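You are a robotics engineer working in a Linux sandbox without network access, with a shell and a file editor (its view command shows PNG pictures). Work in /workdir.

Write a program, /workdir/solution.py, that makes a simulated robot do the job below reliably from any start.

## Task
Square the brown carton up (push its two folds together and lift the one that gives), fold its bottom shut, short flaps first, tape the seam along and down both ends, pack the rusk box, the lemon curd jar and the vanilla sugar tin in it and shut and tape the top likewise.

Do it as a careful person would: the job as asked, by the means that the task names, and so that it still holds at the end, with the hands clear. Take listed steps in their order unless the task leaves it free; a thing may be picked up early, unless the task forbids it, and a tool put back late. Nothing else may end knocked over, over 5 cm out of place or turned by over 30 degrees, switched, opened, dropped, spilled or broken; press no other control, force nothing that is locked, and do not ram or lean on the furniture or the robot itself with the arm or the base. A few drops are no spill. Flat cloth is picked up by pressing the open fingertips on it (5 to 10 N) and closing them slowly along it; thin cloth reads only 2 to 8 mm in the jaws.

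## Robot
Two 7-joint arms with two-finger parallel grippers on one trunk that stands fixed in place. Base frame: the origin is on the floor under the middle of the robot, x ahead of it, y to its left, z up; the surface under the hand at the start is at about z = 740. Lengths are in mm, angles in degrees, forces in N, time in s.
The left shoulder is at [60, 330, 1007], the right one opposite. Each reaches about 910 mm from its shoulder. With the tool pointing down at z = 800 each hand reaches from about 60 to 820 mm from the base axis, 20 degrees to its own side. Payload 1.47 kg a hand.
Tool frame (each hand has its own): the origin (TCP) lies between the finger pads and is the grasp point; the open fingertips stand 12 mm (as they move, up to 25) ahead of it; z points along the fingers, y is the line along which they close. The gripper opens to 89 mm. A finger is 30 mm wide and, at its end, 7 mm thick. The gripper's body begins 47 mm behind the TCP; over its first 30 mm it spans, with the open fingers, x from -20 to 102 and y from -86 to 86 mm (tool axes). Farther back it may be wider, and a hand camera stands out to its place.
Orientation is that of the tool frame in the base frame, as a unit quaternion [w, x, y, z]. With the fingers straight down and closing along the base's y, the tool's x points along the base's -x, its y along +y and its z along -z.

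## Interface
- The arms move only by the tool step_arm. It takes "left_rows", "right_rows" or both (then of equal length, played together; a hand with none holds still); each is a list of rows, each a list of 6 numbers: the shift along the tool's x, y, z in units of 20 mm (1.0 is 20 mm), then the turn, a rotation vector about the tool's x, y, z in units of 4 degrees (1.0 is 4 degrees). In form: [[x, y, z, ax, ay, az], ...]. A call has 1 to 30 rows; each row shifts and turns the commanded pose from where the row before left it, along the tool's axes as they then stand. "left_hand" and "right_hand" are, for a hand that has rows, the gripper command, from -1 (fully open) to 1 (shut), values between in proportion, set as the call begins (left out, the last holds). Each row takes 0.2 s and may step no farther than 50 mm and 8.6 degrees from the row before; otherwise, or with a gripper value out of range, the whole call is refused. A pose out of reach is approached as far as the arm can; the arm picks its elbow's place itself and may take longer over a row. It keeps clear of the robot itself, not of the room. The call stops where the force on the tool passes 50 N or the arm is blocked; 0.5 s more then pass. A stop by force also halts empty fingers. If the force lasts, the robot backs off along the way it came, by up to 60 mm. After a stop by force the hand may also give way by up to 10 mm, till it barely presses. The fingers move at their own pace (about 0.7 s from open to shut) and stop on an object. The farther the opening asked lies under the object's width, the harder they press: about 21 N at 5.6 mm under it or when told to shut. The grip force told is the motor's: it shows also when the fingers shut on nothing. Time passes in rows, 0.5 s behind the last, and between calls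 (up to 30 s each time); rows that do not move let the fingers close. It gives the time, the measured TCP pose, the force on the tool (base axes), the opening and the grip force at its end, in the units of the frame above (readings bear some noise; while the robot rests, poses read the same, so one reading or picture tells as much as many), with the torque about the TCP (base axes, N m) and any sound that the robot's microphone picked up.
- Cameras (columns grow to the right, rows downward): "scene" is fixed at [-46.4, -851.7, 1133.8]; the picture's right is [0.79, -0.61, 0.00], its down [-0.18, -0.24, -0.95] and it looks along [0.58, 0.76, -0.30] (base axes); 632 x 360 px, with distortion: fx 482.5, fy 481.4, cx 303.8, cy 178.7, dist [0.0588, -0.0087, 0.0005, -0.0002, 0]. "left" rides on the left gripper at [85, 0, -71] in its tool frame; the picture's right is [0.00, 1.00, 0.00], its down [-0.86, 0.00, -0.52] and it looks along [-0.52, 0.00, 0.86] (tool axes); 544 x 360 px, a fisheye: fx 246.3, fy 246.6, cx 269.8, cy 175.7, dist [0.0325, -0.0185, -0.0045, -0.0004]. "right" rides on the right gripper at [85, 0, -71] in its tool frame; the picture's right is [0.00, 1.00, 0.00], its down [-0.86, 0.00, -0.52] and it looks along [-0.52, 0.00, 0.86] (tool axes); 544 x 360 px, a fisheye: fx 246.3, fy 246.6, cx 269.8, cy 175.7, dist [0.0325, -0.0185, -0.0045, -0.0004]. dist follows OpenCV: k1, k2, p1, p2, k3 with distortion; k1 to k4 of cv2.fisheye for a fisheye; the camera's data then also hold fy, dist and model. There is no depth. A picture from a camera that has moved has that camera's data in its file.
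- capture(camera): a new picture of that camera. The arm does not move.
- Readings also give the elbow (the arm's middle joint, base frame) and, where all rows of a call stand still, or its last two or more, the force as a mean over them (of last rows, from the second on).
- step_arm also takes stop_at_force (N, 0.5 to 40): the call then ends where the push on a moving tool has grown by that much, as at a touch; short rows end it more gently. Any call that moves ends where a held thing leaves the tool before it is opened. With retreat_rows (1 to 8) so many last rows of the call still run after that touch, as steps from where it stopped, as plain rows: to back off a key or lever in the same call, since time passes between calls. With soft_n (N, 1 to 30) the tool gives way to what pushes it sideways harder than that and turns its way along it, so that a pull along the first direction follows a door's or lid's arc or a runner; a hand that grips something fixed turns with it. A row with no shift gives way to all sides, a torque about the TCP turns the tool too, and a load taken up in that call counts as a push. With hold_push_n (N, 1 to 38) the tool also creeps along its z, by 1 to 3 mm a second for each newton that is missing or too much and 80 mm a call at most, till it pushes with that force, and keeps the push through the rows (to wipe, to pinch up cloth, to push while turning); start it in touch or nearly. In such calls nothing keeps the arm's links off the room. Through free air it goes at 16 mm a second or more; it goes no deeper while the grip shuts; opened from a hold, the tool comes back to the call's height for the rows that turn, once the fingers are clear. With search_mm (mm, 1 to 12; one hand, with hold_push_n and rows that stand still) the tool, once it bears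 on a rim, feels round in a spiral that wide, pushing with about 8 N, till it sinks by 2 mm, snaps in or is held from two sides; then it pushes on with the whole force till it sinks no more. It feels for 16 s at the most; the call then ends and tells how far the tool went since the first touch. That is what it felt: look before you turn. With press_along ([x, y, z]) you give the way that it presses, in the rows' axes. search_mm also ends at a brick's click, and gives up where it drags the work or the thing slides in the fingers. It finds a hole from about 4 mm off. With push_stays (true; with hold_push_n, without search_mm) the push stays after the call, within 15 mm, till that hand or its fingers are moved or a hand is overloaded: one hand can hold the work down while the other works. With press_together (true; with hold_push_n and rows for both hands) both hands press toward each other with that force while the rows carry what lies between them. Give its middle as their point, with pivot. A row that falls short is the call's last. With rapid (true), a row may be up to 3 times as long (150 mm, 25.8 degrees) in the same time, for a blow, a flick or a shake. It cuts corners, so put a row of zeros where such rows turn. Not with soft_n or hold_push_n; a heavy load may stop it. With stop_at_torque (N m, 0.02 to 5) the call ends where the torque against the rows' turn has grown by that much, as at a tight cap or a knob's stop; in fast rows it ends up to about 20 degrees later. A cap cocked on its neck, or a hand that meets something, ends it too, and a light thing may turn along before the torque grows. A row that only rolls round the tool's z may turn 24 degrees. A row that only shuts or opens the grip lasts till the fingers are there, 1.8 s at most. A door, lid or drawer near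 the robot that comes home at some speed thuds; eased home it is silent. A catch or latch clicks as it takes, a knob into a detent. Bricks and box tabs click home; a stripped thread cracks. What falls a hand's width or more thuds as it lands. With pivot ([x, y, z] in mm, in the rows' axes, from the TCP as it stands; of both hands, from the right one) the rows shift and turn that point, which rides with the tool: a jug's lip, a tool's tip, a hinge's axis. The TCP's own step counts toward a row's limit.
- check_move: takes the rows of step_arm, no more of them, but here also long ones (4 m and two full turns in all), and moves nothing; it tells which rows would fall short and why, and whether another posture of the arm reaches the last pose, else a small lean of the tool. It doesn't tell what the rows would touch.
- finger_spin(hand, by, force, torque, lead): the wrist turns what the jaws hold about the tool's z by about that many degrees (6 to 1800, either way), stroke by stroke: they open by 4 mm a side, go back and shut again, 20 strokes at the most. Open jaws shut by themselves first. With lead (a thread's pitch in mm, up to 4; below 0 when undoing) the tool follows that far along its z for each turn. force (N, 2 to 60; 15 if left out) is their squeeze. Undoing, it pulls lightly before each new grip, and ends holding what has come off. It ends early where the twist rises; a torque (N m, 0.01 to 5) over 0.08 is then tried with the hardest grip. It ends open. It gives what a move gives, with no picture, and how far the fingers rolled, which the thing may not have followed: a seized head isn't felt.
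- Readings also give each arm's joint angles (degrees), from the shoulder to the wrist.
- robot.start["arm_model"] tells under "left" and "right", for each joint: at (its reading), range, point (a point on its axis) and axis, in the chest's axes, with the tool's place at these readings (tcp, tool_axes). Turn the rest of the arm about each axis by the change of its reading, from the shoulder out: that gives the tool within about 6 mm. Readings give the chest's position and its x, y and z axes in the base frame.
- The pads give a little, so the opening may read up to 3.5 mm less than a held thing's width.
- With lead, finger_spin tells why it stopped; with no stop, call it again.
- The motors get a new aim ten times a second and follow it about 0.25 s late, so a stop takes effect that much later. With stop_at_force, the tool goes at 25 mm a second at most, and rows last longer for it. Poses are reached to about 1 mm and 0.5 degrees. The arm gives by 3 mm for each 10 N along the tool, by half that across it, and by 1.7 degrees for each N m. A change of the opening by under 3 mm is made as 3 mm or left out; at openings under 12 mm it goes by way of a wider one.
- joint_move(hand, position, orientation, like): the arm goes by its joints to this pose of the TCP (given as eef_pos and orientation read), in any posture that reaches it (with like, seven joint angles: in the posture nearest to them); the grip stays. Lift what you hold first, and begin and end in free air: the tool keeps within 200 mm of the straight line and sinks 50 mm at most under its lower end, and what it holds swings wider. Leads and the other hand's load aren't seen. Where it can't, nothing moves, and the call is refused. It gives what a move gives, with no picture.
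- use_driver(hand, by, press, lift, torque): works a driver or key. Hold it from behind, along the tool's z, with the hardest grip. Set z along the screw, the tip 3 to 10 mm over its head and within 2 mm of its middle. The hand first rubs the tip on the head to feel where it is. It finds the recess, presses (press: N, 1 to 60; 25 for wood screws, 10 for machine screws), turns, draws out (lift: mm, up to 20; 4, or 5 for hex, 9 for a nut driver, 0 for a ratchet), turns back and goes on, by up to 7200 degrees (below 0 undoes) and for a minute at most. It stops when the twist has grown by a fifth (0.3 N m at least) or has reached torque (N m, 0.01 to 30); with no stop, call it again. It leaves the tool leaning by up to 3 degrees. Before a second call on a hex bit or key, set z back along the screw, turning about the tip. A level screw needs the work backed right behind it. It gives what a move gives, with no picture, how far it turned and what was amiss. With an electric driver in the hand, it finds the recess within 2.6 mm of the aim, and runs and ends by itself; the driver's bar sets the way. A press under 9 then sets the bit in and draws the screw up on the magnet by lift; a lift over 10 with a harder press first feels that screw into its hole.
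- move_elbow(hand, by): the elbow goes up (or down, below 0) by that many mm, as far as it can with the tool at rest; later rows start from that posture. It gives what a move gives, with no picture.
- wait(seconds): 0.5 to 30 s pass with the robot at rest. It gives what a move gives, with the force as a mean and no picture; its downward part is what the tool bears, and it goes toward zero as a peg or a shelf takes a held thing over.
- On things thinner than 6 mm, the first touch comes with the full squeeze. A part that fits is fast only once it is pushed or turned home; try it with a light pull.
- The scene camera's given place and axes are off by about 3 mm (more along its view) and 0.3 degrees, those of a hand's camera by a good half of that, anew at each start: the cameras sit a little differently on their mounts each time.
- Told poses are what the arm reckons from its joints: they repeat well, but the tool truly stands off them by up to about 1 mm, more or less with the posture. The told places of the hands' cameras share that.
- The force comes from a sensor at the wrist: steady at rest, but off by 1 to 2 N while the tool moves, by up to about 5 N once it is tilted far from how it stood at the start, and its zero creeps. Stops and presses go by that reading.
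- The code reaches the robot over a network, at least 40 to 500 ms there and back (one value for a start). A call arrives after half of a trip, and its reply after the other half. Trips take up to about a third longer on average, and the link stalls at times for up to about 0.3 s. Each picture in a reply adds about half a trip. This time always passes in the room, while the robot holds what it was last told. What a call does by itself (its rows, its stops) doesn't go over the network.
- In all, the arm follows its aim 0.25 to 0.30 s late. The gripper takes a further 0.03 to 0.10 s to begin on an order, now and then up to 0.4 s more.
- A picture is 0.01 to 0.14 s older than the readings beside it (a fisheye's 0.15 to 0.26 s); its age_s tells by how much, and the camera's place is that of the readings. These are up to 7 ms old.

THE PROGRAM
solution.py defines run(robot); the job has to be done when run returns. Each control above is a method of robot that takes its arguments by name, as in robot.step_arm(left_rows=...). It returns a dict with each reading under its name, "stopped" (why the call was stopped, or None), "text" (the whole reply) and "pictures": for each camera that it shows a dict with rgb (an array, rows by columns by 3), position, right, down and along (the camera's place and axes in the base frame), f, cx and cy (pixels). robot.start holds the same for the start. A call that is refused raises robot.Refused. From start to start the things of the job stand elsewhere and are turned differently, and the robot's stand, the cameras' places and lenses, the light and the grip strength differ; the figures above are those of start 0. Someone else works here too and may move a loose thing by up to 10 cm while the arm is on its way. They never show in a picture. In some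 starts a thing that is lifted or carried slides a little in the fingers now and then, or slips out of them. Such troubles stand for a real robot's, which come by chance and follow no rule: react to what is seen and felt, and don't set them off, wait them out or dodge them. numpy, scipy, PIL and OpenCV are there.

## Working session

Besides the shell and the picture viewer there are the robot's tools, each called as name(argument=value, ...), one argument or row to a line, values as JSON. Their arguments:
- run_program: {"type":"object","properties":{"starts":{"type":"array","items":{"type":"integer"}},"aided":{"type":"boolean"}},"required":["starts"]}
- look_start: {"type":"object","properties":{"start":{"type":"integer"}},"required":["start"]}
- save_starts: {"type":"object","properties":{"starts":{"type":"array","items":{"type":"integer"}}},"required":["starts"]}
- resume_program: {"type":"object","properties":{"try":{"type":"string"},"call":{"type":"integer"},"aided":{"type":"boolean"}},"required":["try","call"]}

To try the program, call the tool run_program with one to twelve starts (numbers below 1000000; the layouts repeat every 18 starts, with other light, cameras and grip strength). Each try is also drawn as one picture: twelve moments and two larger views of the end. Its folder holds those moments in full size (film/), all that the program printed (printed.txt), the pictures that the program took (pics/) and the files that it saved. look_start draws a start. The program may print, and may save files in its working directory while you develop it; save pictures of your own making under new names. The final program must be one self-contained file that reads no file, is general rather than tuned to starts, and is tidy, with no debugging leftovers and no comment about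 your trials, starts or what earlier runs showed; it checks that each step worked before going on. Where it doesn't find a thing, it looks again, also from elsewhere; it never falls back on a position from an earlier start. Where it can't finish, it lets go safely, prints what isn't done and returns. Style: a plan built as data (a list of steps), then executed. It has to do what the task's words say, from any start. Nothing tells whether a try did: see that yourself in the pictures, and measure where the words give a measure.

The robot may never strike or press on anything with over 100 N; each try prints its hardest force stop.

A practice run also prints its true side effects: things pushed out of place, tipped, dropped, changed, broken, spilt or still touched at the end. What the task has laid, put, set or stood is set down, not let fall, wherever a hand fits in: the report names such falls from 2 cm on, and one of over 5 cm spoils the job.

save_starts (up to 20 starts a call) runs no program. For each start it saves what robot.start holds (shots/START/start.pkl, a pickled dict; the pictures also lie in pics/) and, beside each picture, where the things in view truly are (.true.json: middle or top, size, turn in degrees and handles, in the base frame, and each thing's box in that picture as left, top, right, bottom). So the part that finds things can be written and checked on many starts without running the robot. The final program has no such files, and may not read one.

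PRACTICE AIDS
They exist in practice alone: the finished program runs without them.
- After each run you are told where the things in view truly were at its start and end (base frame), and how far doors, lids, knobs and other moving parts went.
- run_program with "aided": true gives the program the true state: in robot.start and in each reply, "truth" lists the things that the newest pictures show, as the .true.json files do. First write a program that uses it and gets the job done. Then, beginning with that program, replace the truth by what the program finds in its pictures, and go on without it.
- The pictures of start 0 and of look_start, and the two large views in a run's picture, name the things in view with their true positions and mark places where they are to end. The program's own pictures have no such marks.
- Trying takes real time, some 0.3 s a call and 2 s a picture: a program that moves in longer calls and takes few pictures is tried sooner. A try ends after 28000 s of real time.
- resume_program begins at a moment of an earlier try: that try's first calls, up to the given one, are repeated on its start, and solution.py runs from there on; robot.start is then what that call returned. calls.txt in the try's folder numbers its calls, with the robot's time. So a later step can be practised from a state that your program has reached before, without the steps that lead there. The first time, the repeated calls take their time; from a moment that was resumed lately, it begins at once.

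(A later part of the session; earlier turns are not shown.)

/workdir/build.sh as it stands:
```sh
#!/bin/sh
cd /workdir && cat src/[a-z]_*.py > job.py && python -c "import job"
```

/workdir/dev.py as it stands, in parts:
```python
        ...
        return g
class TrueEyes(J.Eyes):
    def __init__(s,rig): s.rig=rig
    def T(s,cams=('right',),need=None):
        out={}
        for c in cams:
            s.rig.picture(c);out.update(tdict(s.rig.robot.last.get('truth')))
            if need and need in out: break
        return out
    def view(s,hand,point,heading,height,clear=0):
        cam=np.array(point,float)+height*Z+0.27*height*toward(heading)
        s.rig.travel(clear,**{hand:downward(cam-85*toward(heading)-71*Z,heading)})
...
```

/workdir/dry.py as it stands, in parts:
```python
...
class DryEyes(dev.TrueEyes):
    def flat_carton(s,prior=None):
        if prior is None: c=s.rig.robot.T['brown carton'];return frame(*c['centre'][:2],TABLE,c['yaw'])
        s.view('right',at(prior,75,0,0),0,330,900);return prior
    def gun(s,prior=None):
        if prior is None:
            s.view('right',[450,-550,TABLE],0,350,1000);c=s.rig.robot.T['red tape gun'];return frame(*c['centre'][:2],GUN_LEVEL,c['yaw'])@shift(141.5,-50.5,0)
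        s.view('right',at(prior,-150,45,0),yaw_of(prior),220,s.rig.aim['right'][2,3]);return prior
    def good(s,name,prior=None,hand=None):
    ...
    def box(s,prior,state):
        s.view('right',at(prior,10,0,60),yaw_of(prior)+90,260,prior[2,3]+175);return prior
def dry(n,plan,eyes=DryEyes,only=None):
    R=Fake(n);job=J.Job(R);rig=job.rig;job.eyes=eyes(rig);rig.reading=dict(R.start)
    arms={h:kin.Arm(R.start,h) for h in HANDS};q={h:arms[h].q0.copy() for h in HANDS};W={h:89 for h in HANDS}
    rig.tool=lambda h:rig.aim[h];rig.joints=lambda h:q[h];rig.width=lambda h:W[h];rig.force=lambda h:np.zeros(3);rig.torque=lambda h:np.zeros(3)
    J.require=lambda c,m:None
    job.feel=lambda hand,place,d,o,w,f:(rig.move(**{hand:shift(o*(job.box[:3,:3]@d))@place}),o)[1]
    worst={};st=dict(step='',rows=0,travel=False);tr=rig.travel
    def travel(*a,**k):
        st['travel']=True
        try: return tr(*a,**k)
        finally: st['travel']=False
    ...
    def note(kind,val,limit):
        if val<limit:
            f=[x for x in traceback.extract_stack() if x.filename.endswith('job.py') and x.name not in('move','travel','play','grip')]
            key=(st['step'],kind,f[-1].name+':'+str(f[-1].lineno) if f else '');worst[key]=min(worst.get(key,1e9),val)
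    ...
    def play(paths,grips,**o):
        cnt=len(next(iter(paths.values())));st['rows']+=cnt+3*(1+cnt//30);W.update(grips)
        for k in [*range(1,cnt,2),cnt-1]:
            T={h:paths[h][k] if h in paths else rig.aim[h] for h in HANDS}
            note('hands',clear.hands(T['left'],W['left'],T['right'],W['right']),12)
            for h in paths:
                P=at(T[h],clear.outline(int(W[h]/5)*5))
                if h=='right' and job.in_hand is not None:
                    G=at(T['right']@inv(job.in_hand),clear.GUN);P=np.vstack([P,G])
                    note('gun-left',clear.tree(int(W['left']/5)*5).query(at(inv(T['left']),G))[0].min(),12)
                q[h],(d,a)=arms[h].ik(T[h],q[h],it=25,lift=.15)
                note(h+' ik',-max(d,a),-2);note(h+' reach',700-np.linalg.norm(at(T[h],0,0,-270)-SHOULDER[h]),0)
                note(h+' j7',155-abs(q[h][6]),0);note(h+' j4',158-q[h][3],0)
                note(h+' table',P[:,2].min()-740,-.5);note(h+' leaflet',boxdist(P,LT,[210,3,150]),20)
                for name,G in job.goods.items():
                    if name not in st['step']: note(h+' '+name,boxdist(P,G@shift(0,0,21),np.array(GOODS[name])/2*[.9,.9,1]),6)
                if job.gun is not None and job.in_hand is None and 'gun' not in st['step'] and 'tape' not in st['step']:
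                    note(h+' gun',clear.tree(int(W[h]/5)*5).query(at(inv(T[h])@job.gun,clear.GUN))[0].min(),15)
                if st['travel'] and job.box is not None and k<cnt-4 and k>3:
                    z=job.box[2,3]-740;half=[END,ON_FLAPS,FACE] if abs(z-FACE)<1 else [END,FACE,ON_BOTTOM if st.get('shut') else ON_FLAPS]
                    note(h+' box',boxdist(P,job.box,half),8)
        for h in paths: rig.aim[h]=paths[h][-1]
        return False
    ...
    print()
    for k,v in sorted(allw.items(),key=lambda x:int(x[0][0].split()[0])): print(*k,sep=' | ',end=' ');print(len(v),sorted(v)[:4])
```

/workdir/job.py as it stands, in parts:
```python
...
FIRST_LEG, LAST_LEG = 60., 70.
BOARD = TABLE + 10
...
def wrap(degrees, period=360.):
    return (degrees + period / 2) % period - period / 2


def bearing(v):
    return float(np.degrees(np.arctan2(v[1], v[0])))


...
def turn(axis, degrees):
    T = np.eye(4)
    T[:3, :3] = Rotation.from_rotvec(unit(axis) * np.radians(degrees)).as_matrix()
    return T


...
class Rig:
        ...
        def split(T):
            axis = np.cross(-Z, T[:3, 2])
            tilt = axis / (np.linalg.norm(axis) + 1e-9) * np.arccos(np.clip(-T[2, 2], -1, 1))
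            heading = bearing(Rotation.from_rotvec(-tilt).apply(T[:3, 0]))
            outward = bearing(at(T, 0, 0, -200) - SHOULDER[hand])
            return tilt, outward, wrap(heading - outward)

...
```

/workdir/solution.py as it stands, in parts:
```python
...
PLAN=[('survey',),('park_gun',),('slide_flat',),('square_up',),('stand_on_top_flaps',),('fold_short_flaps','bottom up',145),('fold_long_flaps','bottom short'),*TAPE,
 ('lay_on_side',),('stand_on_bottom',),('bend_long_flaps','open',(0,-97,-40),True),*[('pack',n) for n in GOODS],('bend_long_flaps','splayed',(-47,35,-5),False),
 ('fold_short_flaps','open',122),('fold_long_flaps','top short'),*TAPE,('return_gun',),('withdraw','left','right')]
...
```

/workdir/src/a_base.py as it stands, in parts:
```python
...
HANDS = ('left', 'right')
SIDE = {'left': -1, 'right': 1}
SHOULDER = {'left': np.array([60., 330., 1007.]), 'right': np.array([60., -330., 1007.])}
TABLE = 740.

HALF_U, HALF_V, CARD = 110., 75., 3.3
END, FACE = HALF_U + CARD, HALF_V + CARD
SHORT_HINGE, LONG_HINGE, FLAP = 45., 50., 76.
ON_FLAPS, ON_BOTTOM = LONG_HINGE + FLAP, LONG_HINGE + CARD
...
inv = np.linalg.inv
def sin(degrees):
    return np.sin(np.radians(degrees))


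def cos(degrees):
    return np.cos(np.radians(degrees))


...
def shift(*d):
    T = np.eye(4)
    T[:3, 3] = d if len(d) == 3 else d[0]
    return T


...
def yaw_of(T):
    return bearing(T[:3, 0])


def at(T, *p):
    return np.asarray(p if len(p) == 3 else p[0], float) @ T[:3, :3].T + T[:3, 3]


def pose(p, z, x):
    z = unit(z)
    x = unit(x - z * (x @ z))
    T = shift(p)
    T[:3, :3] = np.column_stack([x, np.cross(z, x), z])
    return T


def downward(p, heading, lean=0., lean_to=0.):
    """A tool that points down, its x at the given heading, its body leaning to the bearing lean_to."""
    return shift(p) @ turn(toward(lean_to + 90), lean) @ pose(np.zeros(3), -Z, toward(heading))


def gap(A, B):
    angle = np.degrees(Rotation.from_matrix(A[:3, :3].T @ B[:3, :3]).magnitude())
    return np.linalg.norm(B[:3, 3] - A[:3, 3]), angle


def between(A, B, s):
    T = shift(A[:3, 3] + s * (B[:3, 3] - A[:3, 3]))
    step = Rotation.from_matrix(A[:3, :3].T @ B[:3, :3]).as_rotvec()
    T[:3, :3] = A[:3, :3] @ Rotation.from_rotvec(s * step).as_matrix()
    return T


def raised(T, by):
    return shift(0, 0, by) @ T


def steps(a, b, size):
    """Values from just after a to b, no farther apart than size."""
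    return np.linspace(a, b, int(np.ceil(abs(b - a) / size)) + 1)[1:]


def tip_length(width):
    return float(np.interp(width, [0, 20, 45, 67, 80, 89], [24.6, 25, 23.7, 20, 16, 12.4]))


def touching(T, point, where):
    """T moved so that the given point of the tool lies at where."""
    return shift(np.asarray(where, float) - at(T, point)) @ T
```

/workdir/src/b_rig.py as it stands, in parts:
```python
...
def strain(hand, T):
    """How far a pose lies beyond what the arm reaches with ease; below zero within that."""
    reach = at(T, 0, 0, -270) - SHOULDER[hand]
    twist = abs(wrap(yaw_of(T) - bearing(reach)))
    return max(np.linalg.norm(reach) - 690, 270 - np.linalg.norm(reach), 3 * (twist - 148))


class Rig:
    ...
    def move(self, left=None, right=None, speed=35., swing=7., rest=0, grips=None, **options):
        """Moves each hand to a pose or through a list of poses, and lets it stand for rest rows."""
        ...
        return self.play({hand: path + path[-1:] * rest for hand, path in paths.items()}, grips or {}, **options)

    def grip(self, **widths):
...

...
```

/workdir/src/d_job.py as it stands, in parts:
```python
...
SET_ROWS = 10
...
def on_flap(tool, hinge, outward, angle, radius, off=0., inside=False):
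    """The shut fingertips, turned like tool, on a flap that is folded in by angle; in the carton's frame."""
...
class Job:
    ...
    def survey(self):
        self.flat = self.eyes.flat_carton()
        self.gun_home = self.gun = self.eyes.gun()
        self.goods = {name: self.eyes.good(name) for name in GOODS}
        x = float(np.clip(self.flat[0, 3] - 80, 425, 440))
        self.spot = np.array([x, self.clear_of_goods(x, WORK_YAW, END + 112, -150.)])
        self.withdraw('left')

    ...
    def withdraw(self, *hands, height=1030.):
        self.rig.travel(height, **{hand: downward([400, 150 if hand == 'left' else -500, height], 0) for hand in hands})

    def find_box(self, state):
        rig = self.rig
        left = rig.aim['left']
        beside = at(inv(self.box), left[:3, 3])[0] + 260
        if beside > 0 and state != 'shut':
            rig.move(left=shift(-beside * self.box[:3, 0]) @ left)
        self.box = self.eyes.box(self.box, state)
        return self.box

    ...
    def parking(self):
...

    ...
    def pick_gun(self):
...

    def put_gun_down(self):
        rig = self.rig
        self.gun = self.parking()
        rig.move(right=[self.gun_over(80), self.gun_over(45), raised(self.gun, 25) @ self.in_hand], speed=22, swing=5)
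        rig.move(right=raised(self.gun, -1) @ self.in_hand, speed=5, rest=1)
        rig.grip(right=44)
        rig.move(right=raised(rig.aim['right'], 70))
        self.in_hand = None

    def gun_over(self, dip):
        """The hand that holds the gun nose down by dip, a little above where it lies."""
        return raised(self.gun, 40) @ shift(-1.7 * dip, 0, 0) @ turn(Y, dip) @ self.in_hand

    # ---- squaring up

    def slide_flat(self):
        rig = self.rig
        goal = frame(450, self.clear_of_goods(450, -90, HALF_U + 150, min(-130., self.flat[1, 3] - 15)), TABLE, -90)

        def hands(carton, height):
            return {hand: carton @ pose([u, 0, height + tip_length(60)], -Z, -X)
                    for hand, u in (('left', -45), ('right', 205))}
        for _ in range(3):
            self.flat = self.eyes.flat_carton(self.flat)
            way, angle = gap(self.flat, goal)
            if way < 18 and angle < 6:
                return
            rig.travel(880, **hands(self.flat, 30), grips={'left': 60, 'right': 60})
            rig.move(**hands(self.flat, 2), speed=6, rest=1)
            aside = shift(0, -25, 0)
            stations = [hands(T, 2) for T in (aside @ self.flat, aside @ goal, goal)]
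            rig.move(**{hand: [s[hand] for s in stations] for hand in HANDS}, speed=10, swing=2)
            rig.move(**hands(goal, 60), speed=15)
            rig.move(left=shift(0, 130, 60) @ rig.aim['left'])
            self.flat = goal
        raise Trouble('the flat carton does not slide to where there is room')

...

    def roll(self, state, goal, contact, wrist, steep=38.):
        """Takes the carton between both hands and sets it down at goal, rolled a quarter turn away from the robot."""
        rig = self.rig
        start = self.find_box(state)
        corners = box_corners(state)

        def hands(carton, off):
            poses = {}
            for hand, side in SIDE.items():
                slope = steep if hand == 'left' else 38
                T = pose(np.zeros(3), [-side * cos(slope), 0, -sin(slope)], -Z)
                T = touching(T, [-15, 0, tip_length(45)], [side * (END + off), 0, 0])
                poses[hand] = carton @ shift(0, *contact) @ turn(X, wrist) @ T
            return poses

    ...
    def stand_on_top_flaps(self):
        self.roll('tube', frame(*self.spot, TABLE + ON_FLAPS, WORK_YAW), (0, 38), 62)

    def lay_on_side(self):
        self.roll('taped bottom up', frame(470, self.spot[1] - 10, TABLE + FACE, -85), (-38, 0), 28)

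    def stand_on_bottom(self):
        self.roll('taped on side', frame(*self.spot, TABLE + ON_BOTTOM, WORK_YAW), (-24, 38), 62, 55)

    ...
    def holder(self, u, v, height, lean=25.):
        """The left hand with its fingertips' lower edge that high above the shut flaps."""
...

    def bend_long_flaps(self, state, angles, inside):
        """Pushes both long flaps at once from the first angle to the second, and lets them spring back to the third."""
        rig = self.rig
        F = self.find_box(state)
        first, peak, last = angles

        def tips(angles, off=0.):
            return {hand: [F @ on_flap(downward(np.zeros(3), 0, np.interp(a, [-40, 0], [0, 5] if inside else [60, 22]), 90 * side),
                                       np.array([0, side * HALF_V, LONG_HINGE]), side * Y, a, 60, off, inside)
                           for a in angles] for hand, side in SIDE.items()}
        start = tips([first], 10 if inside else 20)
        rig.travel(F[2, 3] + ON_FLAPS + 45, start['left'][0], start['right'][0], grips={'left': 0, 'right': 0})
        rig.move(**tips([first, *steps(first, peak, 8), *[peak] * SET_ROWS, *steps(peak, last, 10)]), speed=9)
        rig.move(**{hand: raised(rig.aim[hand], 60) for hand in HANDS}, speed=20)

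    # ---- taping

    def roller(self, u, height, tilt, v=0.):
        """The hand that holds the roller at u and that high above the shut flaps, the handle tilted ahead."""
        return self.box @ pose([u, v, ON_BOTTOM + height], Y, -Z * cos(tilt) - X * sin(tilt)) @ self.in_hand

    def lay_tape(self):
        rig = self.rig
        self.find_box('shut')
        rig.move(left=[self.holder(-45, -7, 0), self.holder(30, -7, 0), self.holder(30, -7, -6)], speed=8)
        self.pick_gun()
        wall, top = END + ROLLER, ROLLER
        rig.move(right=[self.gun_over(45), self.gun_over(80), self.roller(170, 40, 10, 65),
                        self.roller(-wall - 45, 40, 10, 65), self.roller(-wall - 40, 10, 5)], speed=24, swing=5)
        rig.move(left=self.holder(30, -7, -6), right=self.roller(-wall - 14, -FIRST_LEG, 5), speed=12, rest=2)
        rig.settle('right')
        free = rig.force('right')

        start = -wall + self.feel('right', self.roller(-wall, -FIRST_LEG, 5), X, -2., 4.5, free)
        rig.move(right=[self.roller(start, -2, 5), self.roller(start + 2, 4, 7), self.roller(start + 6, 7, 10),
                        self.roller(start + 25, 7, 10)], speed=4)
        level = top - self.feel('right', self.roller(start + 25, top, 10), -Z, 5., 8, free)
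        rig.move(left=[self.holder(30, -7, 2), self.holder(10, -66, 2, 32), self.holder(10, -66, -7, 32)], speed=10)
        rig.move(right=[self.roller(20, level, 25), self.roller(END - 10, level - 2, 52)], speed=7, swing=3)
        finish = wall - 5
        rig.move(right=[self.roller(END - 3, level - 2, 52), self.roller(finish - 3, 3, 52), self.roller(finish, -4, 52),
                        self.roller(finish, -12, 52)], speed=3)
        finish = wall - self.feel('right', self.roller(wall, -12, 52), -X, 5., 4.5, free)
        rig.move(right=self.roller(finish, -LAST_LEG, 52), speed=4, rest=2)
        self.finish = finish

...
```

```bash
cd /workdir; python - <<'E'
s=open('src/d_job.py').read()
s=s.replace("downward([400, 150 if hand == 'left' else -500, height], 0)","downward([400, 360 if hand == 'left' else -520, height], 0)")
s=s.replace('''            return {hand: carton @ pose([u, 0, height + tip_length(60)], -Z, -X)
                    for hand, u in (('left', -45), ('right', 205))}
''','''            return {hand: carton @ touching(downward(np.zeros(3), 90, lean, 180), [0, 0, tip_length(0)], [u, 0, height])
                    for hand, u, lean in (('left', -60, 20), ('right', 205, 0))}
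''')
s=s.replace("rig.travel(880, **hands(self.flat, 30), grips={'left': 60, 'right': 60})","rig.travel(880, **hands(self.flat, 30), grips={'left': 0, 'right': 0})")
s=s.replace("rig.move(left=shift(0, 130, 60) @ rig.aim['left'])","rig.move(left=shift(0, 130, 100) @ rig.aim['left'])")
a=s.index("    def put_gun_down");b=s.index("    # ---- squaring up")
s=s[:a]+'''    def put_gun_down(self):
        rig = self.rig
        self.gun = self.parking()
        rig.move(right=self.gun_swing()[::-1] + [raised(self.gun, 25) @ self.in_hand], speed=22, swing=5)
        rig.move(right=raised(self.gun, -1) @ self.in_hand, speed=5, rest=1)
        rig.grip(right=44)
        rig.move(right=raised(rig.aim['right'], 70))
        self.in_hand = None

    def gun_swing(self):
        """The way of the hand from above the lying gun to beside the carton, its wrist going straight."""
        first, last = raised(self.gun, 130) @ self.in_hand, self.roller(200, 40, 10, 20)
        return [between(first @ shift(WRIST), last @ shift(WRIST), s) @ shift(-WRIST) for s in np.linspace(0, 1, 7)]

'''+s[b:]
s=s.replace('''        rig.move(right=[self.gun_over(45), self.gun_over(80), self.roller(170, 40, 10, 65),
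                        self.roller(-wall - 45, 40, 10, 65), self.roller(-wall - 40, 10, 5)], speed=24, swing=5)
''','''        rig.move(right=self.gun_swing() + [self.roller(130, 30, 10, 55), self.roller(-30, 30, 10, 55),
                                           self.roller(-wall - 30, 25, 5)], speed=24, swing=5)
''')
s=s.replace('''        rig.move(left=[self.holder(-45, -7, 0), self.holder(30, -7, 0), self.holder(30, -7, -6)], speed=8)
        self.pick_gun()
''','''        self.pick_gun()
        rig.move(left=[self.holder(-45, -7, 0), self.holder(30, -7, 0), self.holder(30, -7, -6)], speed=8)
''')
a=s.index("    def bend_long_flaps");b=s.index("    # ---- taping")
s=s[:a]+'''    def bend_long_flaps(self, state, first, peak, last):
        """Pushes both long flaps at once from the first angle to the peak, and lets them spring back to the last."""
        rig = self.rig
        F = self.find_box(state)

        def tip(side, angle, off):
            T, hinge = downward(np.zeros(3), 90 * side, 15, 90 * side), np.array([0, side * HALF_V, LONG_HINGE])
            if peak < first:
                return on_flap(T, hinge, side * Y, angle, 62, off, inside=True)
            edge = hinge + FLAP * (Z * cos(angle) - side * Y * sin(angle)) + side * (CARD + off) * Y
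            return touching(T, [-15, 0, tip_length(0) - 14], edge)

        def tips(angles, off=0.):
            return {hand: [F @ tip(side, a, off) for a in angles] for hand, side in SIDE.items()}
        start = tips([first], 12 if peak < first else 22)
        rig.travel(F[2, 3] + ON_FLAPS + 45, start['left'][0], start['right'][0], grips={'left': 0, 'right': 0})
        rig.move(**tips([first, *steps(first, peak, 8), *[peak] * SET_ROWS, *steps(peak, last, 10)]), speed=9)
        rig.move(**{hand: raised(rig.aim[hand], 70) for hand in HANDS}, speed=20)

'''+s[b:]
s=s.replace('''        if beside > 0 and state != 'shut':
            rig.move(left=shift(-beside * self.box[:3, 0]) @ left)
''','''        if beside > 0 and state != 'shut':
            rig.move(left=shift(-beside * self.box[:3, 0] + max(0, 920 - left[2, 3]) * Z) @ left)
''')
open('src/d_job.py','w').write(s)
s=open('src/a_base.py').read()
s=s.replace("TABLE = 740.\n","WRIST = np.array([0., 0., -270.])\nTABLE = 740.\n")
open('src/a_base.py','w').write(s)
s=open('src/b_rig.py').read()
s=s.replace("at(T, 0, 0, -270) - SHOULDER","at(T, WRIST) - SHOULDER")
open('src/b_rig.py','w').write(s)
s=open('dev.py').read()
s=s.replace("yaw_of(prior),220,s.rig.aim['right'][2,3])","yaw_of(prior),220,GUNVIEW(s.rig))")
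s=s.replace("s.view('right',at(prior,10,0,60),yaw_of(prior)+90,260,prior[2,3]+175)","s.boxview(prior,state)")
s=s.replace("    def flat_carton(s,prior=None):",'''    def boxview(s,prior,state):
        top=FACE if state in('tube','taped on side') else ON_BOTTOM+(20 if state=='shut' else 0) if state in('shut','taped bottom up') else ON_FLAPS-15
        s.view('right',at(prior,15,8,top),yaw_of(prior)+90,230,prior[2,3]+top+70)
    def flat_carton(s,prior=None):''')
s=s.replace("class TrueEyes",'''def GUNVIEW(rig): return 0
class TrueEyes''')
open('dev.py','w').write(s)
s=open('dry.py').read()
s=s.replace("220,s.rig.aim['right'][2,3])","220,0)").replace("s.view('right',at(prior,10,0,60),yaw_of(prior)+90,260,prior[2,3]+175)","s.boxview(prior,state)")
s=s.replace("q[h],(d,a)=arms[h].ik(T[h],q[h],it=25,lift=.15)","q[h],(d,a)=solve(arms[h],T[h],q[h])")
s=s.replace("def dry(",'''def solve(arm,T,q):
    q=q.copy()
    for k in range(30):
        F,P,A=arm.fk(q)
        e=np.r_[(T[:3,3]-F[:3,3])/300,Rotation.from_matrix(T[:3,:3]@F[:3,:3].T).as_rotvec()]
        if np.linalg.norm(e)<2e-3 and k>2: break
        Jc=np.vstack([np.cross(A,F[:3,3]-P).T/300,A.T]);Ji=Jc.T@np.linalg.inv(Jc@Jc.T+1e-3*np.eye(6));d=Ji@e
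        if k<3: d+=(np.eye(7)-Ji@Jc)@(-0.3*np.radians(q-[0,0,-25,0,0,0,0])*[0,0,1,0,.1,0,0])
        d*=min(1,0.3/np.abs(d).max());q=np.clip(q+np.degrees(d),arm.lim[:,0]+2,arm.lim[:,1]-2)
    return q,gap(arm.fk(q)[0],T)
def dry(''')
s=s.replace("note(h+' table',P[:,2].min()-740,-.5)","note(h+' table',P[:,2].min()-740,-9 if job.in_hand is not None else -.5)")
s=s.replace("if st['travel'] and job.box is not None and k<cnt-4 and k>3:","if (st['travel'] or job.in_hand is not None and h=='right' and cnt>40) and job.box is not None and k<cnt-4 and k>3:")
open('dry.py','w').write(s)
s=open('solution.py').read()
s=s.replace("(0,-97,-40),True)","0,-97,-40)").replace("(-47,35,-5),False)","-47,35,-5)")
open('solution.py','w').write(s)
E
./build.sh; python dry.py 0 16 6
```

```text
0 21 pack rusk box TROUBLE the hands are in each other's way [82, 701, 47, 303] [array([ 400.,  360., 1030.]), array([ 408., -185., 1063.])] [array([-168., -114.,    4.,  116.,   69.,  176., -101.]), array([ 49., -22., -22., 121.,  -8.,  79.,  37.])]
0 [ 425. -172.] 385s | 16 [ 425. -278.] 647s | 6 [ 425. -150.] 694s | 
0 survey | left j7 | withdraw:358 1 [(-8, 6)]
2 slide_flat | right reach | slide_flat:440 1 [(-3, 16)]
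3 square_up | right j7 | square_up:495 3 [(-5, 0), (-5, 6), (-3, 16)]
3 square_up | right j7 | both:486 3 [(-6, 0), (-6, 6), (-5, 16)]
4 stand_on_top_flaps | left ik | roll:537 1 [(-3, 16)]
4 stand_on_top_flaps | right j4 | roll:533 1 [(-2, 6)]
4 stand_on_top_flaps | left j4 | roll:533 1 [(-5, 6)]
4 stand_on_top_flaps | right j4 | roll:534 1 [(-1, 6)]
4 stand_on_top_flaps | right j4 | roll:537 1 [(-2, 6)]
4 stand_on_top_flaps | right j4 | roll:544 1 [(-2, 6)]
4 stand_on_top_flaps | left ik | roll:544 1 [(-19, 6)]
4 stand_on_top_flaps | left ik | roll:547 1 [(-18, 6)]
4 stand_on_top_flaps | left ik | roll:548 1 [(-7, 6)]
5 fold_short_flaps bottom up 145 | left ik | fold_short_flaps:573 1 [(-48, 6)]
5 fold_short_flaps bottom up 145 | left ik | fold_short_flaps:574 1 [(-167, 6)]
5 fold_short_flaps bottom up 145 | left ik | fold_short_flaps:575 1 [(-124, 6)]
6 fold_long_flaps bottom short | left j7 | fold_long_flaps:599 1 [(-18, 6)]
6 fold_long_flaps bottom short | left ik | fold_long_flaps:599 1 [(-418, 6)]
6 fold_long_flaps bottom short | left ik | fold_long_flaps:601 1 [(-1025, 6)]
6 fold_long_flaps bottom short | left j7 | fold_long_flaps:601 1 [(-18, 6)]
6 fold_long_flaps bottom short | left ik | fold_long_flaps:602 1 [(-538, 6)]
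6 fold_long_flaps bottom short | left j7 | fold_long_flaps:602 1 [(-18, 6)]
6 fold_long_flaps bottom short | left ik | fold_long_flaps:603 1 [(-642, 6)]
6 fold_long_flaps bottom short | left j7 | fold_long_flaps:603 1 [(-18, 6)]
6 fold_long_flaps bottom short | left ik | fold_long_flaps:608 1 [(-587, 6)]
6 fold_long_flaps bottom short | left j7 | fold_long_flaps:608 1 [(-18, 6)]
7 lay_tape | right table | pick_gun:410 3 [(-7, 0), (-7, 6), (-7, 16)]
7 lay_tape | right table | pick_gun:411 3 [(-7, 0), (-7, 6), (-7, 16)]
7 lay_tape | gun-left | lay_tape:647 3 [(9, 0), (9, 16), (10, 6)]
7 lay_tape | right reach | lay_tape:647 2 [(-20, 6), (-11, 0)]
7 lay_tape | right box | lay_tape:658 3 [(-16, 0), (-16, 6), (-16, 16)]
7 lay_tape | gun-left | lay_tape:658 3 [(12, 0), (12, 6), (12, 16)]
7 lay_tape | right reach | pick_gun:407 1 [(-17, 16)]
7 lay_tape | left ik | lay_tape:645 1 [(-651, 6)]
7 lay_tape | left j7 | lay_tape:645 1 [(-18, 6)]
7 lay_tape | right ik | lay_tape:647 1 [(-9, 6)]
7 lay_tape | left ik | lay_tape:649 1 [(-654, 6)]
7 lay_tape | left j7 | lay_tape:649 1 [(-18, 6)]
7 lay_tape | right reach | lay_tape:649 1 [(-8, 6)]
7 lay_tape | right ik | lay_tape:649 1 [(-67, 6)]
7 lay_tape | right ik | lay_tape:653 1 [(-79, 6)]
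7 lay_tape | right ik | lay_tape:654 1 [(-71, 6)]
7 lay_tape | right ik | lay_tape:656 1 [(-69, 6)]
7 lay_tape | left ik | lay_tape:657 1 [(-654, 6)]
7 lay_tape | left j7 | lay_tape:657 1 [(-18, 6)]
7 lay_tape | right ik | lay_tape:658 1 [(-255, 6)]
7 lay_tape | right ik | lay_tape:660 1 [(-207, 6)]
7 lay_tape | right ik | lay_tape:662 1 [(-200, 6)]
7 lay_tape | right ik | lay_tape:663 1 [(-197, 6)]
9 cut 45 | right ik | cut:667 1 [(-195, 6)]
11 cut 38 | right ik | cut:667 1 [(-205, 6)]
13 cut 33 | right ik | cut:667 1 [(-210, 6)]
15 leave_tape | right ik | leave_tape:672 1 [(-204, 6)]
15 leave_tape | left ik | leave_tape:673 1 [(-634, 6)]
15 leave_tape | left j7 | leave_tape:673 1 [(-18, 6)]
17 put_gun_down | right ik | put_gun_down:419 1 [(-1149, 6)]
17 put_gun_down | right ik | put_gun_down:420 1 [(-1149, 6)]
17 put_gun_down | right j7 | put_gun_down:420 1 [(-18, 6)]
17 put_gun_down | right ik | put_gun_down:421 1 [(-1092, 6)]
17 put_gun_down | right j7 | put_gun_down:421 1 [(-18, 6)]
17 put_gun_down | right ik | put_gun_down:422 1 [(-1130, 6)]
17 put_gun_down | right j7 | put_gun_down:422 1 [(-18, 6)]
18 lay_on_side | right j4 | roll:533 1 [(-2, 0)]
18 lay_on_side | right j4 | roll:534 1 [(-4, 0)]
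18 lay_on_side | right j4 | roll:537 1 [(-7, 0)]
18 lay_on_side | right j4 | roll:544 1 [(-6, 0)]
18 lay_on_side | left ik | find_box:365 1 [(-420, 6)]
18 lay_on_side | left j7 | find_box:365 1 [(-18, 6)]
18 lay_on_side | right ik | find_box:366 1 [(-1264, 6)]
18 lay_on_side | right j7 | find_box:366 1 [(-18, 6)]
18 lay_on_side | left ik | roll:533 1 [(-520, 6)]
18 lay_on_side | left j7 | roll:533 1 [(-18, 6)]
18 lay_on_side | right ik | roll:533 1 [(-1048, 6)]
18 lay_on_side | right j7 | roll:533 1 [(-18, 6)]
18 lay_on_side | left ik | roll:534 1 [(-428, 6)]
18 lay_on_side | right ik | roll:534 1 [(-892, 6)]
18 lay_on_side | left ik | roll:537 1 [(-455, 6)]
18 lay_on_side | right ik | roll:537 1 [(-870, 6)]
18 lay_on_side | right j7 | roll:537 1 [(-18, 6)]
18 lay_on_side | left ik | roll:544 1 [(-494, 6)]
18 lay_on_side | right ik | roll:544 1 [(-950, 6)]
18 lay_on_side | right j7 | roll:544 1 [(-18, 6)]
18 lay_on_side | left ik | roll:547 1 [(-363, 6)]
18 lay_on_side | right ik | roll:547 1 [(-949, 6)]
18 lay_on_side | right j7 | roll:547 1 [(-18, 6)]
18 lay_on_side | left ik | roll:548 1 [(-365, 6)]
18 lay_on_side | right ik | roll:548 1 [(-950, 6)]
18 lay_on_side | right j7 | roll:548 1 [(-18, 6)]
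19 stand_on_bottom | left ik | roll:533 2 [(-308, 6), (-3, 0)]
19 stand_on_bottom | left rusk box | roll:548 1 [(1, 16)]
19 stand_on_bottom | left ik | find_box:365 1 [(-314, 6)]
19 stand_on_bottom | right ik | find_box:366 1 [(-1008, 6)]
19 stand_on_bottom | right j7 | find_box:366 1 [(-18, 6)]
19 stand_on_bottom | right ik | roll:533 1 [(-1008, 6)]
19 stand_on_bottom | right j7 | roll:533 1 [(-18, 6)]
19 stand_on_bottom | left j7 | roll:533 1 [(-18, 6)]
19 stand_on_bottom | left j4 | roll:533 1 [(-11, 6)]
19 stand_on_bottom | left ik | roll:534 1 [(-31, 6)]
19 stand_on_bottom | left j7 | roll:534 1 [(-12, 6)]
19 stand_on_bottom | left j4 | roll:534 1 [(0, 6)]
19 stand_on_bottom | right ik | roll:534 1 [(-264, 6)]
19 stand_on_bottom | right j7 | roll:534 1 [(-18, 6)]
19 stand_on_bottom | left ik | roll:537 1 [(-34, 6)]
19 stand_on_bottom | left j7 | roll:537 1 [(-15, 6)]
19 stand_on_bottom | right ik | roll:537 1 [(-268, 6)]
19 stand_on_bottom | right j7 | roll:537 1 [(-18, 6)]
19 stand_on_bottom | left ik | roll:544 1 [(-514, 6)]
19 stand_on_bottom | left j7 | roll:544 1 [(-12, 6)]
19 stand_on_bottom | right ik | roll:544 1 [(-302, 6)]
19 stand_on_bottom | right j7 | roll:544 1 [(-18, 6)]
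19 stand_on_bottom | left j4 | roll:544 1 [(-21, 6)]
19 stand_on_bottom | left ik | roll:547 1 [(-521, 6)]
19 stand_on_bottom | left j4 | roll:547 1 [(-21, 6)]
19 stand_on_bottom | right ik | roll:547 1 [(-237, 6)]
19 stand_on_bottom | left ik | roll:548 1 [(-507, 6)]
19 stand_on_bottom | left j4 | roll:548 1 [(-21, 6)]
19 stand_on_bottom | right ik | roll:548 1 [(-230, 6)]
20 bend_long_flaps open 0 -97 -40 | left ik | bend_long_flaps:631 2 [(-256, 6), (-12, 0)]
20 bend_long_flaps open 0 -97 -40 | left j7 | bend_long_flaps:631 1 [(-14, 0)]
20 bend_long_flaps open 0 -97 -40 | left ik | bend_long_flaps:632 2 [(-272, 6), (-3, 0)]
20 bend_long_flaps open 0 -97 -40 | left j7 | bend_long_flaps:632 1 [(-10, 0)]
20 bend_long_flaps open 0 -97 -40 | right leaflet | bend_long_flaps:632 1 [(2, 0)]
20 bend_long_flaps open 0 -97 -40 | left ik | bend_long_flaps:633 2 [(-101, 6), (-11, 0)]
20 bend_long_flaps open 0 -97 -40 | left j7 | bend_long_flaps:633 1 [(-9, 0)]
20 bend_long_flaps open 0 -97 -40 | left ik | find_box:365 1 [(-395, 6)]
20 bend_long_flaps open 0 -97 -40 | right ik | find_box:366 1 [(-504, 6)]
20 bend_long_flaps open 0 -97 -40 | right j7 | find_box:366 1 [(-18, 6)]
20 bend_long_flaps open 0 -97 -40 | right ik | bend_long_flaps:631 1 [(-494, 6)]
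20 bend_long_flaps open 0 -97 -40 | right j7 | bend_long_flaps:631 1 [(-18, 6)]
20 bend_long_flaps open 0 -97 -40 | right ik | bend_long_flaps:632 1 [(-370, 6)]
20 bend_long_flaps open 0 -97 -40 | right j7 | bend_long_flaps:632 1 [(-18, 6)]
20 bend_long_flaps open 0 -97 -40 | right ik | bend_long_flaps:633 1 [(-96, 6)]
20 bend_long_flaps open 0 -97 -40 | right j7 | bend_long_flaps:633 1 [(-18, 6)]
21 pack rusk box | left ik | find_box:365 2 [(-114, 0), (-106, 6)]
21 pack rusk box | left j7 | find_box:365 2 [(-18, 0), (-18, 6)]
21 pack rusk box | left ik | withdraw:358 1 [(-75, 0)]
21 pack rusk box | left j7 | withdraw:358 1 [(-18, 0)]
21 pack rusk box | right j4 | pack:712 1 [(-1, 16)]
21 pack rusk box | right j4 | pack:713 1 [(-1, 16)]
21 pack rusk box | right j4 | pack:714 1 [(-1, 16)]
21 pack rusk box | right j4 | pack:715 1 [(-1, 16)]
21 pack rusk box | right ik | find_box:366 1 [(-117, 6)]
21 pack rusk box | right j7 | find_box:366 1 [(-18, 6)]
21 pack rusk box | right ik | withdraw:358 1 [(-96, 6)]
21 pack rusk box | right j7 | withdraw:358 1 [(-18, 6)]
21 pack rusk box | left ik | pack:701 1 [(-242, 6)]
21 pack rusk box | left j7 | pack:701 1 [(-18, 6)]
21 pack rusk box | left j4 | pack:701 1 [(-1, 6)]
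21 pack rusk box | left ik | pack:707 1 [(-296, 6)]
21 pack rusk box | left j4 | pack:707 1 [(-13, 6)]
21 pack rusk box | left ik | pack:708 1 [(-341, 6)]
21 pack rusk box | left j4 | pack:708 1 [(-21, 6)]
21 pack rusk box | left ik | pack:709 1 [(-341, 6)]
21 pack rusk box | left j4 | pack:709 1 [(-21, 6)]
21 pack rusk box | left ik | pack:711 1 [(-279, 6)]
21 pack rusk box | left j4 | pack:711 1 [(-9, 6)]
21 pack rusk box | left ik | pack:712 1 [(-385, 6)]
21 pack rusk box | left ik | pack:713 1 [(-394, 6)]
21 pack rusk box | left ik | pack:714 1 [(-394, 6)]
21 pack rusk box | left ik | pack:715 1 [(-375, 6)]
22 pack lemon curd jar | left ik | find_box:365 1 [(-179, 6)]
22 pack lemon curd jar | right ik | find_box:366 1 [(-105, 6)]
22 pack lemon curd jar | right j7 | find_box:366 1 [(-18, 6)]
22 pack lemon curd jar | right ik | withdraw:358 1 [(-96, 6)]
22 pack lemon curd jar | right j7 | withdraw:358 1 [(-18, 6)]
22 pack lemon curd jar | left ik | pack:701 1 [(-269, 6)]
22 pack lemon curd jar | left ik | pack:707 1 [(-344, 6)]
22 pack lemon curd jar | left ik | pack:708 1 [(-406, 6)]
22 pack lemon curd jar | left j4 | pack:708 1 [(-12, 6)]
22 pack lemon curd jar | left ik | pack:709 1 [(-407, 6)]
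22 pack lemon curd jar | left j4 | pack:709 1 [(-12, 6)]
22 pack lemon curd jar | left ik | pack:711 1 [(-324, 6)]
22 pack lemon curd jar | left ik | pack:712 1 [(-625, 6)]
22 pack lemon curd jar | left j4 | pack:712 1 [(-21, 6)]
22 pack lemon curd jar | left ik | pack:713 1 [(-635, 6)]
22 pack lemon curd jar | left j4 | pack:713 1 [(-21, 6)]
22 pack lemon curd jar | left ik | pack:714 1 [(-635, 6)]
22 pack lemon curd jar | left j4 | pack:714 1 [(-21, 6)]
22 pack lemon curd jar | left ik | pack:715 1 [(-615, 6)]
22 pack lemon curd jar | left j4 | pack:715 1 [(-21, 6)]
23 pack vanilla sugar tin | left ik | find_box:365 1 [(-173, 6)]
23 pack vanilla sugar tin | right ik | find_box:366 1 [(-105, 6)]
23 pack vanilla sugar tin | right j7 | find_box:366 1 [(-18, 6)]
23 pack vanilla sugar tin | right ik | withdraw:358 1 [(-96, 6)]
23 pack vanilla sugar tin | right j7 | withdraw:358 1 [(-18, 6)]
23 pack vanilla sugar tin | left ik | pack:701 1 [(-185, 6)]
23 pack vanilla sugar tin | left ik | pack:707 1 [(-254, 6)]
23 pack vanilla sugar tin | left leaflet | pack:707 1 [(17, 6)]
23 pack vanilla sugar tin | left ik | pack:708 1 [(-304, 6)]
23 pack vanilla sugar tin | left leaflet | pack:708 1 [(1, 6)]
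23 pack vanilla sugar tin | left ik | pack:709 1 [(-304, 6)]
23 pack vanilla sugar tin | left leaflet | pack:709 1 [(7, 6)]
23 pack vanilla sugar tin | left ik | pack:711 1 [(-233, 6)]
23 pack vanilla sugar tin | left ik | pack:712 1 [(-171, 6)]
23 pack vanilla sugar tin | left ik | pack:713 1 [(-212, 6)]
23 pack vanilla sugar tin | left ik | pack:714 1 [(-212, 6)]
23 pack vanilla sugar tin | left ik | pack:715 1 [(-153, 6)]
24 bend_long_flaps splayed -47 35 -5 | left ik | find_box:365 1 [(-66, 6)]
24 bend_long_flaps splayed -47 35 -5 | right ik | find_box:366 1 [(-105, 6)]
24 bend_long_flaps splayed -47 35 -5 | right j7 | find_box:366 1 [(-18, 6)]
24 bend_long_flaps splayed -47 35 -5 | left ik | bend_long_flaps:631 1 [(-203, 6)]
24 bend_long_flaps splayed -47 35 -5 | right ik | bend_long_flaps:631 1 [(-105, 6)]
24 bend_long_flaps splayed -47 35 -5 | right j7 | bend_long_flaps:631 1 [(-18, 6)]
24 bend_long_flaps splayed -47 35 -5 | left ik | bend_long_flaps:632 1 [(-204, 6)]
24 bend_long_flaps splayed -47 35 -5 | right ik | bend_long_flaps:632 1 [(-109, 6)]
24 bend_long_flaps splayed -47 35 -5 | right j7 | bend_long_flaps:632 1 [(-18, 6)]
24 bend_long_flaps splayed -47 35 -5 | left ik | bend_long_flaps:633 1 [(-96, 6)]
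24 bend_long_flaps splayed -47 35 -5 | right ik | bend_long_flaps:633 1 [(-109, 6)]
24 bend_long_flaps splayed -47 35 -5 | right j7 | bend_long_flaps:633 1 [(-18, 6)]
25 fold_short_flaps open 122 | left ik | find_box:365 1 [(-102, 6)]
25 fold_short_flaps open 122 | left j7 | find_box:365 1 [(-18, 6)]
25 fold_short_flaps open 122 | right ik | find_box:366 1 [(-116, 6)]
25 fold_short_flaps open 122 | right j7 | find_box:366 1 [(-18, 6)]
25 fold_short_flaps open 122 | left ik | fold_short_flaps:573 1 [(-253, 6)]
25 fold_short_flaps open 122 | left j7 | fold_short_flaps:573 1 [(-18, 6)]
25 fold_short_flaps open 122 | right ik | fold_short_flaps:573 1 [(-268, 6)]
25 fold_short_flaps open 122 | right j7 | fold_short_flaps:573 1 [(-18, 6)]
25 fold_short_flaps open 122 | left ik | fold_short_flaps:574 1 [(-486, 6)]
25 fold_short_flaps open 122 | right ik | fold_short_flaps:574 1 [(-271, 6)]
25 fold_short_flaps open 122 | right j7 | fold_short_flaps:574 1 [(-18, 6)]
25 fold_short_flaps open 122 | left j4 | fold_short_flaps:574 1 [(-20, 6)]
25 fold_short_flaps open 122 | left ik | fold_short_flaps:575 1 [(-215, 6)]
25 fold_short_flaps open 122 | right ik | fold_short_flaps:575 1 [(-243, 6)]
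25 fold_short_flaps open 122 | right j7 | fold_short_flaps:575 1 [(-18, 6)]
26 fold_long_flaps top short | left ik | find_box:365 1 [(-142, 6)]
26 fold_long_flaps top short | right ik | find_box:366 1 [(-241, 6)]
26 fold_long_flaps top short | right j7 | find_box:366 1 [(-18, 6)]
26 fold_long_flaps top short | left ik | fold_long_flaps:599 1 [(-138, 6)]
26 fold_long_flaps top short | right ik | fold_long_flaps:599 1 [(-97, 6)]
26 fold_long_flaps top short | right j7 | fold_long_flaps:599 1 [(-18, 6)]
26 fold_long_flaps top short | left ik | fold_long_flaps:601 1 [(-130, 6)]
26 fold_long_flaps top short | right ik | fold_long_flaps:601 1 [(-92, 6)]
26 fold_long_flaps top short | right j7 | fold_long_flaps:601 1 [(-18, 6)]
26 fold_long_flaps top short | left ik | fold_long_flaps:602 1 [(-139, 6)]
26 fold_long_flaps top short | left ik | fold_long_flaps:603 1 [(-260, 6)]
26 fold_long_flaps top short | right ik | fold_long_flaps:605 1 [(-92, 6)]
26 fold_long_flaps top short | right j7 | fold_long_flaps:605 1 [(-18, 6)]
26 fold_long_flaps top short | right ik | fold_long_flaps:606 1 [(-103, 6)]
26 fold_long_flaps top short | right j7 | fold_long_flaps:606 1 [(-18, 6)]
26 fold_long_flaps top short | right ik | fold_long_flaps:607 1 [(-92, 6)]
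26 fold_long_flaps top short | right j7 | fold_long_flaps:607 1 [(-18, 6)]
26 fold_long_flaps top short | left ik | fold_long_flaps:608 1 [(-269, 6)]
26 fold_long_flaps top short | right ik | fold_long_flaps:609 1 [(-89, 6)]
26 fold_long_flaps top short | right j7 | fold_long_flaps:609 1 [(-18, 6)]
27 lay_tape | right reach | pick_gun:407 1 [(-17, 16)]
27 lay_tape | right table | pick_gun:410 2 [(-7, 6), (-7, 16)]
27 lay_tape | right table | pick_gun:411 2 [(-7, 6), (-7, 16)]
27 lay_tape | gun-left | lay_tape:647 2 [(10, 6), (10, 16)]
27 lay_tape | right box | lay_tape:658 2 [(-16, 6), (-16, 16)]
27 lay_tape | gun-left | lay_tape:658 2 [(12, 6), (12, 16)]
27 lay_tape | right lemon curd jar | lay_tape:663 2 [(-3, 6), (-3, 16)]
27 lay_tape | right ik | find_box:366 1 [(-108, 6)]
27 lay_tape | right j7 | find_box:366 1 [(-18, 6)]
27 lay_tape | right ik | pick_gun:407 1 [(-95, 6)]
27 lay_tape | right j7 | pick_gun:407 1 [(-18, 6)]
27 lay_tape | right ik | pick_gun:409 1 [(-97, 6)]
27 lay_tape | right j7 | pick_gun:409 1 [(-18, 6)]
27 lay_tape | right ik | pick_gun:410 1 [(-103, 6)]
27 lay_tape | right j7 | pick_gun:410 1 [(-18, 6)]
27 lay_tape | right ik | pick_gun:411 1 [(-103, 6)]
27 lay_tape | right j7 | pick_gun:411 1 [(-18, 6)]
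27 lay_tape | right ik | pick_gun:414 1 [(-99, 6)]
27 lay_tape | right j7 | pick_gun:414 1 [(-18, 6)]
27 lay_tape | left ik | lay_tape:645 1 [(-262, 6)]
27 lay_tape | right ik | lay_tape:647 1 [(-126, 6)]
27 lay_tape | right j7 | lay_tape:647 1 [(-18, 6)]
27 lay_tape | left ik | lay_tape:649 1 [(-235, 6)]
27 lay_tape | left ik | lay_tape:657 1 [(-225, 6)]
27 lay_tape | right ik | lay_tape:658 1 [(-18, 6)]
27 lay_tape | right ik | lay_tape:660 1 [(-7, 6)]
27 lay_tape | right j7 | lay_tape:660 1 [(-9, 6)]
27 lay_tape | right ik | lay_tape:662 1 [(-6, 6)]
27 lay_tape | right j7 | lay_tape:662 1 [(-9, 6)]
27 lay_tape | right ik | lay_tape:663 1 [(-45, 6)]
27 lay_tape | right j7 | lay_tape:663 1 [(-18, 6)]
29 cut 45 | right lemon curd jar | cut:667 2 [(-4, 6), (-4, 16)]
29 cut 45 | right ik | cut:667 1 [(-45, 6)]
29 cut 45 | right j7 | cut:667 1 [(-18, 6)]
31 cut 38 | right lemon curd jar | cut:667 2 [(-7, 6), (-7, 16)]
31 cut 38 | right ik | cut:667 1 [(-47, 6)]
31 cut 38 | right j7 | cut:667 1 [(-18, 6)]
33 cut 33 | right lemon curd jar | cut:667 2 [(-8, 6), (-8, 16)]
33 cut 33 | right ik | cut:667 1 [(-48, 6)]
33 cut 33 | right j7 | cut:667 1 [(-18, 6)]
35 leave_tape | right lemon curd jar | leave_tape:672 2 [(1, 6), (1, 16)]
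35 leave_tape | right ik | leave_tape:672 1 [(-48, 6)]
35 leave_tape | right j7 | leave_tape:672 1 [(-18, 6)]
35 leave_tape | left ik | leave_tape:673 1 [(-201, 6)]
37 put_gun_down | right ik | put_gun_down:419 1 [(-146, 6)]
37 put_gun_down | right j7 | put_gun_down:419 1 [(-18, 6)]
37 put_gun_down | right ik | put_gun_down:420 1 [(-103, 6)]
37 put_gun_down | right j7 | put_gun_down:420 1 [(-18, 6)]
37 put_gun_down | right ik | put_gun_down:421 1 [(-103, 6)]
37 put_gun_down | right j7 | put_gun_down:421 1 [(-18, 6)]
37 put_gun_down | right ik | put_gun_down:422 1 [(-84, 6)]
37 put_gun_down | right j7 | put_gun_down:422 1 [(-18, 6)]
38 return_gun | right reach | drag_gun:384 1 [(-17, 16)]
38 return_gun | right reach | drag_gun:386 1 [(-15, 16)]
38 return_gun | right ik | drag_gun:384 1 [(-81, 6)]
38 return_gun | right j7 | drag_gun:384 1 [(-18, 6)]
38 return_gun | right ik | drag_gun:386 1 [(-25, 6)]
39 withdraw left right | left ik | withdraw:358 1 [(-96, 6)]
```

```bash
cd /workdir; python - <<'E'
s=open('src/d_job.py').read()
s=s.replace('''    def roll(self, state, goal, contact, wrist, steep=38.):''','''    def roll(self, state, goal, contact, **stance):''')
s=s.replace('''                slope = steep if hand == 'left' else 38
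''','''                slope, wrist = stance[hand]
''')
s=s.replace("(0, 38), 62)","(0, 38), left=(38, 52), right=(32, 45))").replace("(-38, 0), 28)","(-38, 0), left=(38, 40), right=(32, 20))").replace("(-24, 38), 62, 55)","(-24, 38), left=(55, 52), right=(38, 50))")
s=s.replace("END + 112, -150.)","END + 112, -170.)")
s=s.replace("T, hinge = downward(np.zeros(3), 90 * side, 15, 90 * side)","T, hinge = downward(np.zeros(3), 0, 15, 90 * side)")
s=s.replace("return touching(T, [-15, 0, tip_length(0) - 14], edge)","return touching(T, [0, 12.5 * side, tip_length(0) - 16], edge)")
s=s.replace("12 if peak < first else 22","9 if peak < first else 22")
s=s.replace('''    def roller(self, u, height, tilt, v=0.):
        """The hand that holds the roller at u and that high above the shut flaps, the handle tilted ahead."""
        return self.box @ pose([u, v, ON_BOTTOM + height], Y, -Z * cos(tilt) - X * sin(tilt)) @ self.in_hand
''','''    def roller(self, u, height, tilt, v=0.):
        """The hand that holds the roller at u and that high above the shut flaps, the handle tilted ahead.

        Beside the seam the gun leans back over it, which keeps the wrist in reach."""
        gun = pose(np.zeros(3), Y, -Z * cos(tilt) - X * sin(tilt))
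        return self.box @ shift(u, v, ON_BOTTOM + height) @ turn(X, v / 5) @ gun @ self.in_hand
''')
s=s.replace('''[self.roller(130, 30, 10, 55), self.roller(-30, 30, 10, 55),
                                           self.roller(-wall - 30, 25, 5)]''','''[self.roller(150, 30, 10, 65), self.roller(-50, 30, 10, 65),
                                           self.roller(-wall - 30, 20, 12, 20)]''')
s=s.replace("-FIRST_LEG, 5)","-FIRST_LEG, 8)").replace("self.roller(start, -2, 5), self.roller(start + 2, 4, 7)","self.roller(start, -2, 8), self.roller(start + 2, 4, 9)")
s=s.replace("self.holder(10, -66","self.holder(-20, -68")
open('src/d_job.py','w').write(s)
s=open('dev.py').read()
s=s.replace("at(prior,-150,45,0),yaw_of(prior),220","at(prior,-175,45,0),yaw_of(prior),200")
open('dev.py','w').write(s)
s=open('dry.py').read()
s=s.replace("at(prior,-150,45,0),yaw_of(prior),220","at(prior,-175,45,0),yaw_of(prior),200")
a=s.index("def solve(");b=s.index("def dry(")
s=s[:a]+'''def twist(h,T,q):
    axis=np.cross(-Z,T[:3,2]);tilt=axis/(np.linalg.norm(axis)+1e-9)*np.arccos(np.clip(-T[2,2],-1,1))
    t=-SIDE[h]*(bearing(Rotation.from_rotvec(-tilt).apply(T[:3,0]))-bearing(at(T,0,0,-200)-SHOULDER[h]))
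    q=q.copy();q[6]+=wrap(t-q[6]);return q
'''+s[b:]
s=s.replace("q[h],(d,a)=solve(arms[h],T[h],q[h])","q[h]=twist(h,T[h],q[h]);R_=np.linalg.norm(at(T[h],0,0,-270)-SHOULDER[h])")
s=s.replace("note(h+' ik',-max(d,a),-2);note(h+' reach',700-np.linalg.norm(at(T[h],0,0,-270)-SHOULDER[h]),0)","note(h+' reach',700-R_,0);note(h+' near',R_-275,0)")
s=s.replace("note(h+' j7',155-abs(q[h][6]),0);note(h+' j4',158-q[h][3],0)","note(h+' j7',158-abs(q[h][6]),0)")
s=s.replace("if name not in st['step']:","if name not in st['step'] and (G[2,3]==BOARD or 'pack' in st['step']):")
s=s.replace("for k,v in sorted(allw.items(),key=lambda x:int(x[0][0].split()[0])):","for k,v in sorted(allw.items(),key=lambda x:int(x[0][0].split()[0]))[:45]:")
s=s.replace("-9 if job.in_hand is not None else -.5","-9 if 'tape' in st['step'] or 'gun' in st['step'] else -.5").replace("cnt>40)","cnt>55)")
open('dry.py','w').write(s)
E
./build.sh; python dry.py 0 16 6 4 15
```

```text
0 21 pack rusk box TROUBLE the hands are in each other's way [76, 704, 41, 303] [array([ 400.,  360., 1030.]), array([ 408., -185., 1063.])] [array([ 27.,  -5.,   3., 110.,   0.,  75.,  -5.]), array([ 63., -28., -47., 120., -21.,  81.,  30.])]
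0 [ 425. -172.] 383s | 16 [ 425. -278.] 638s | 6 [ 425. -170.] 654s | 4 [ 428. -170.] 652s | 15 [ 425. -198.] 651s | 
0 survey | right j7 | survey:346 3 [(-15, 15), (-12, 0), (-5, 4)]
0 survey | left j7 | withdraw:358 1 [(-12, 6)]
2 slide_flat | right reach | slide_flat:440 1 [(-3, 16)]
4 stand_on_top_flaps | left near | roll:533 1 [(-11, 6)]
4 stand_on_top_flaps | left near | roll:534 1 [(-3, 6)]
7 lay_tape | gun-left | lay_tape:650 5 [(2, 0), (2, 4), (2, 6), (2, 15)]
19 stand_on_bottom | left near | roll:533 3 [(-21, 4), (-21, 6), (-20, 0)]
19 stand_on_bottom | left near | roll:534 3 [(-4, 4), (-4, 6), (-2, 0)]
19 stand_on_bottom | left rusk box | roll:548 2 [(-5, 4), (-1, 16)]
23 pack vanilla sugar tin | left leaflet | pack:710 1 [(17, 6)]
23 pack vanilla sugar tin | left leaflet | pack:711 1 [(1, 6)]
23 pack vanilla sugar tin | left leaflet | pack:712 1 [(7, 6)]
27 lay_tape | gun-left | lay_tape:650 4 [(2, 4), (2, 6), (2, 15), (2, 16)]
38 return_gun | right reach | drag_gun:386 1 [(-1, 16)]
```

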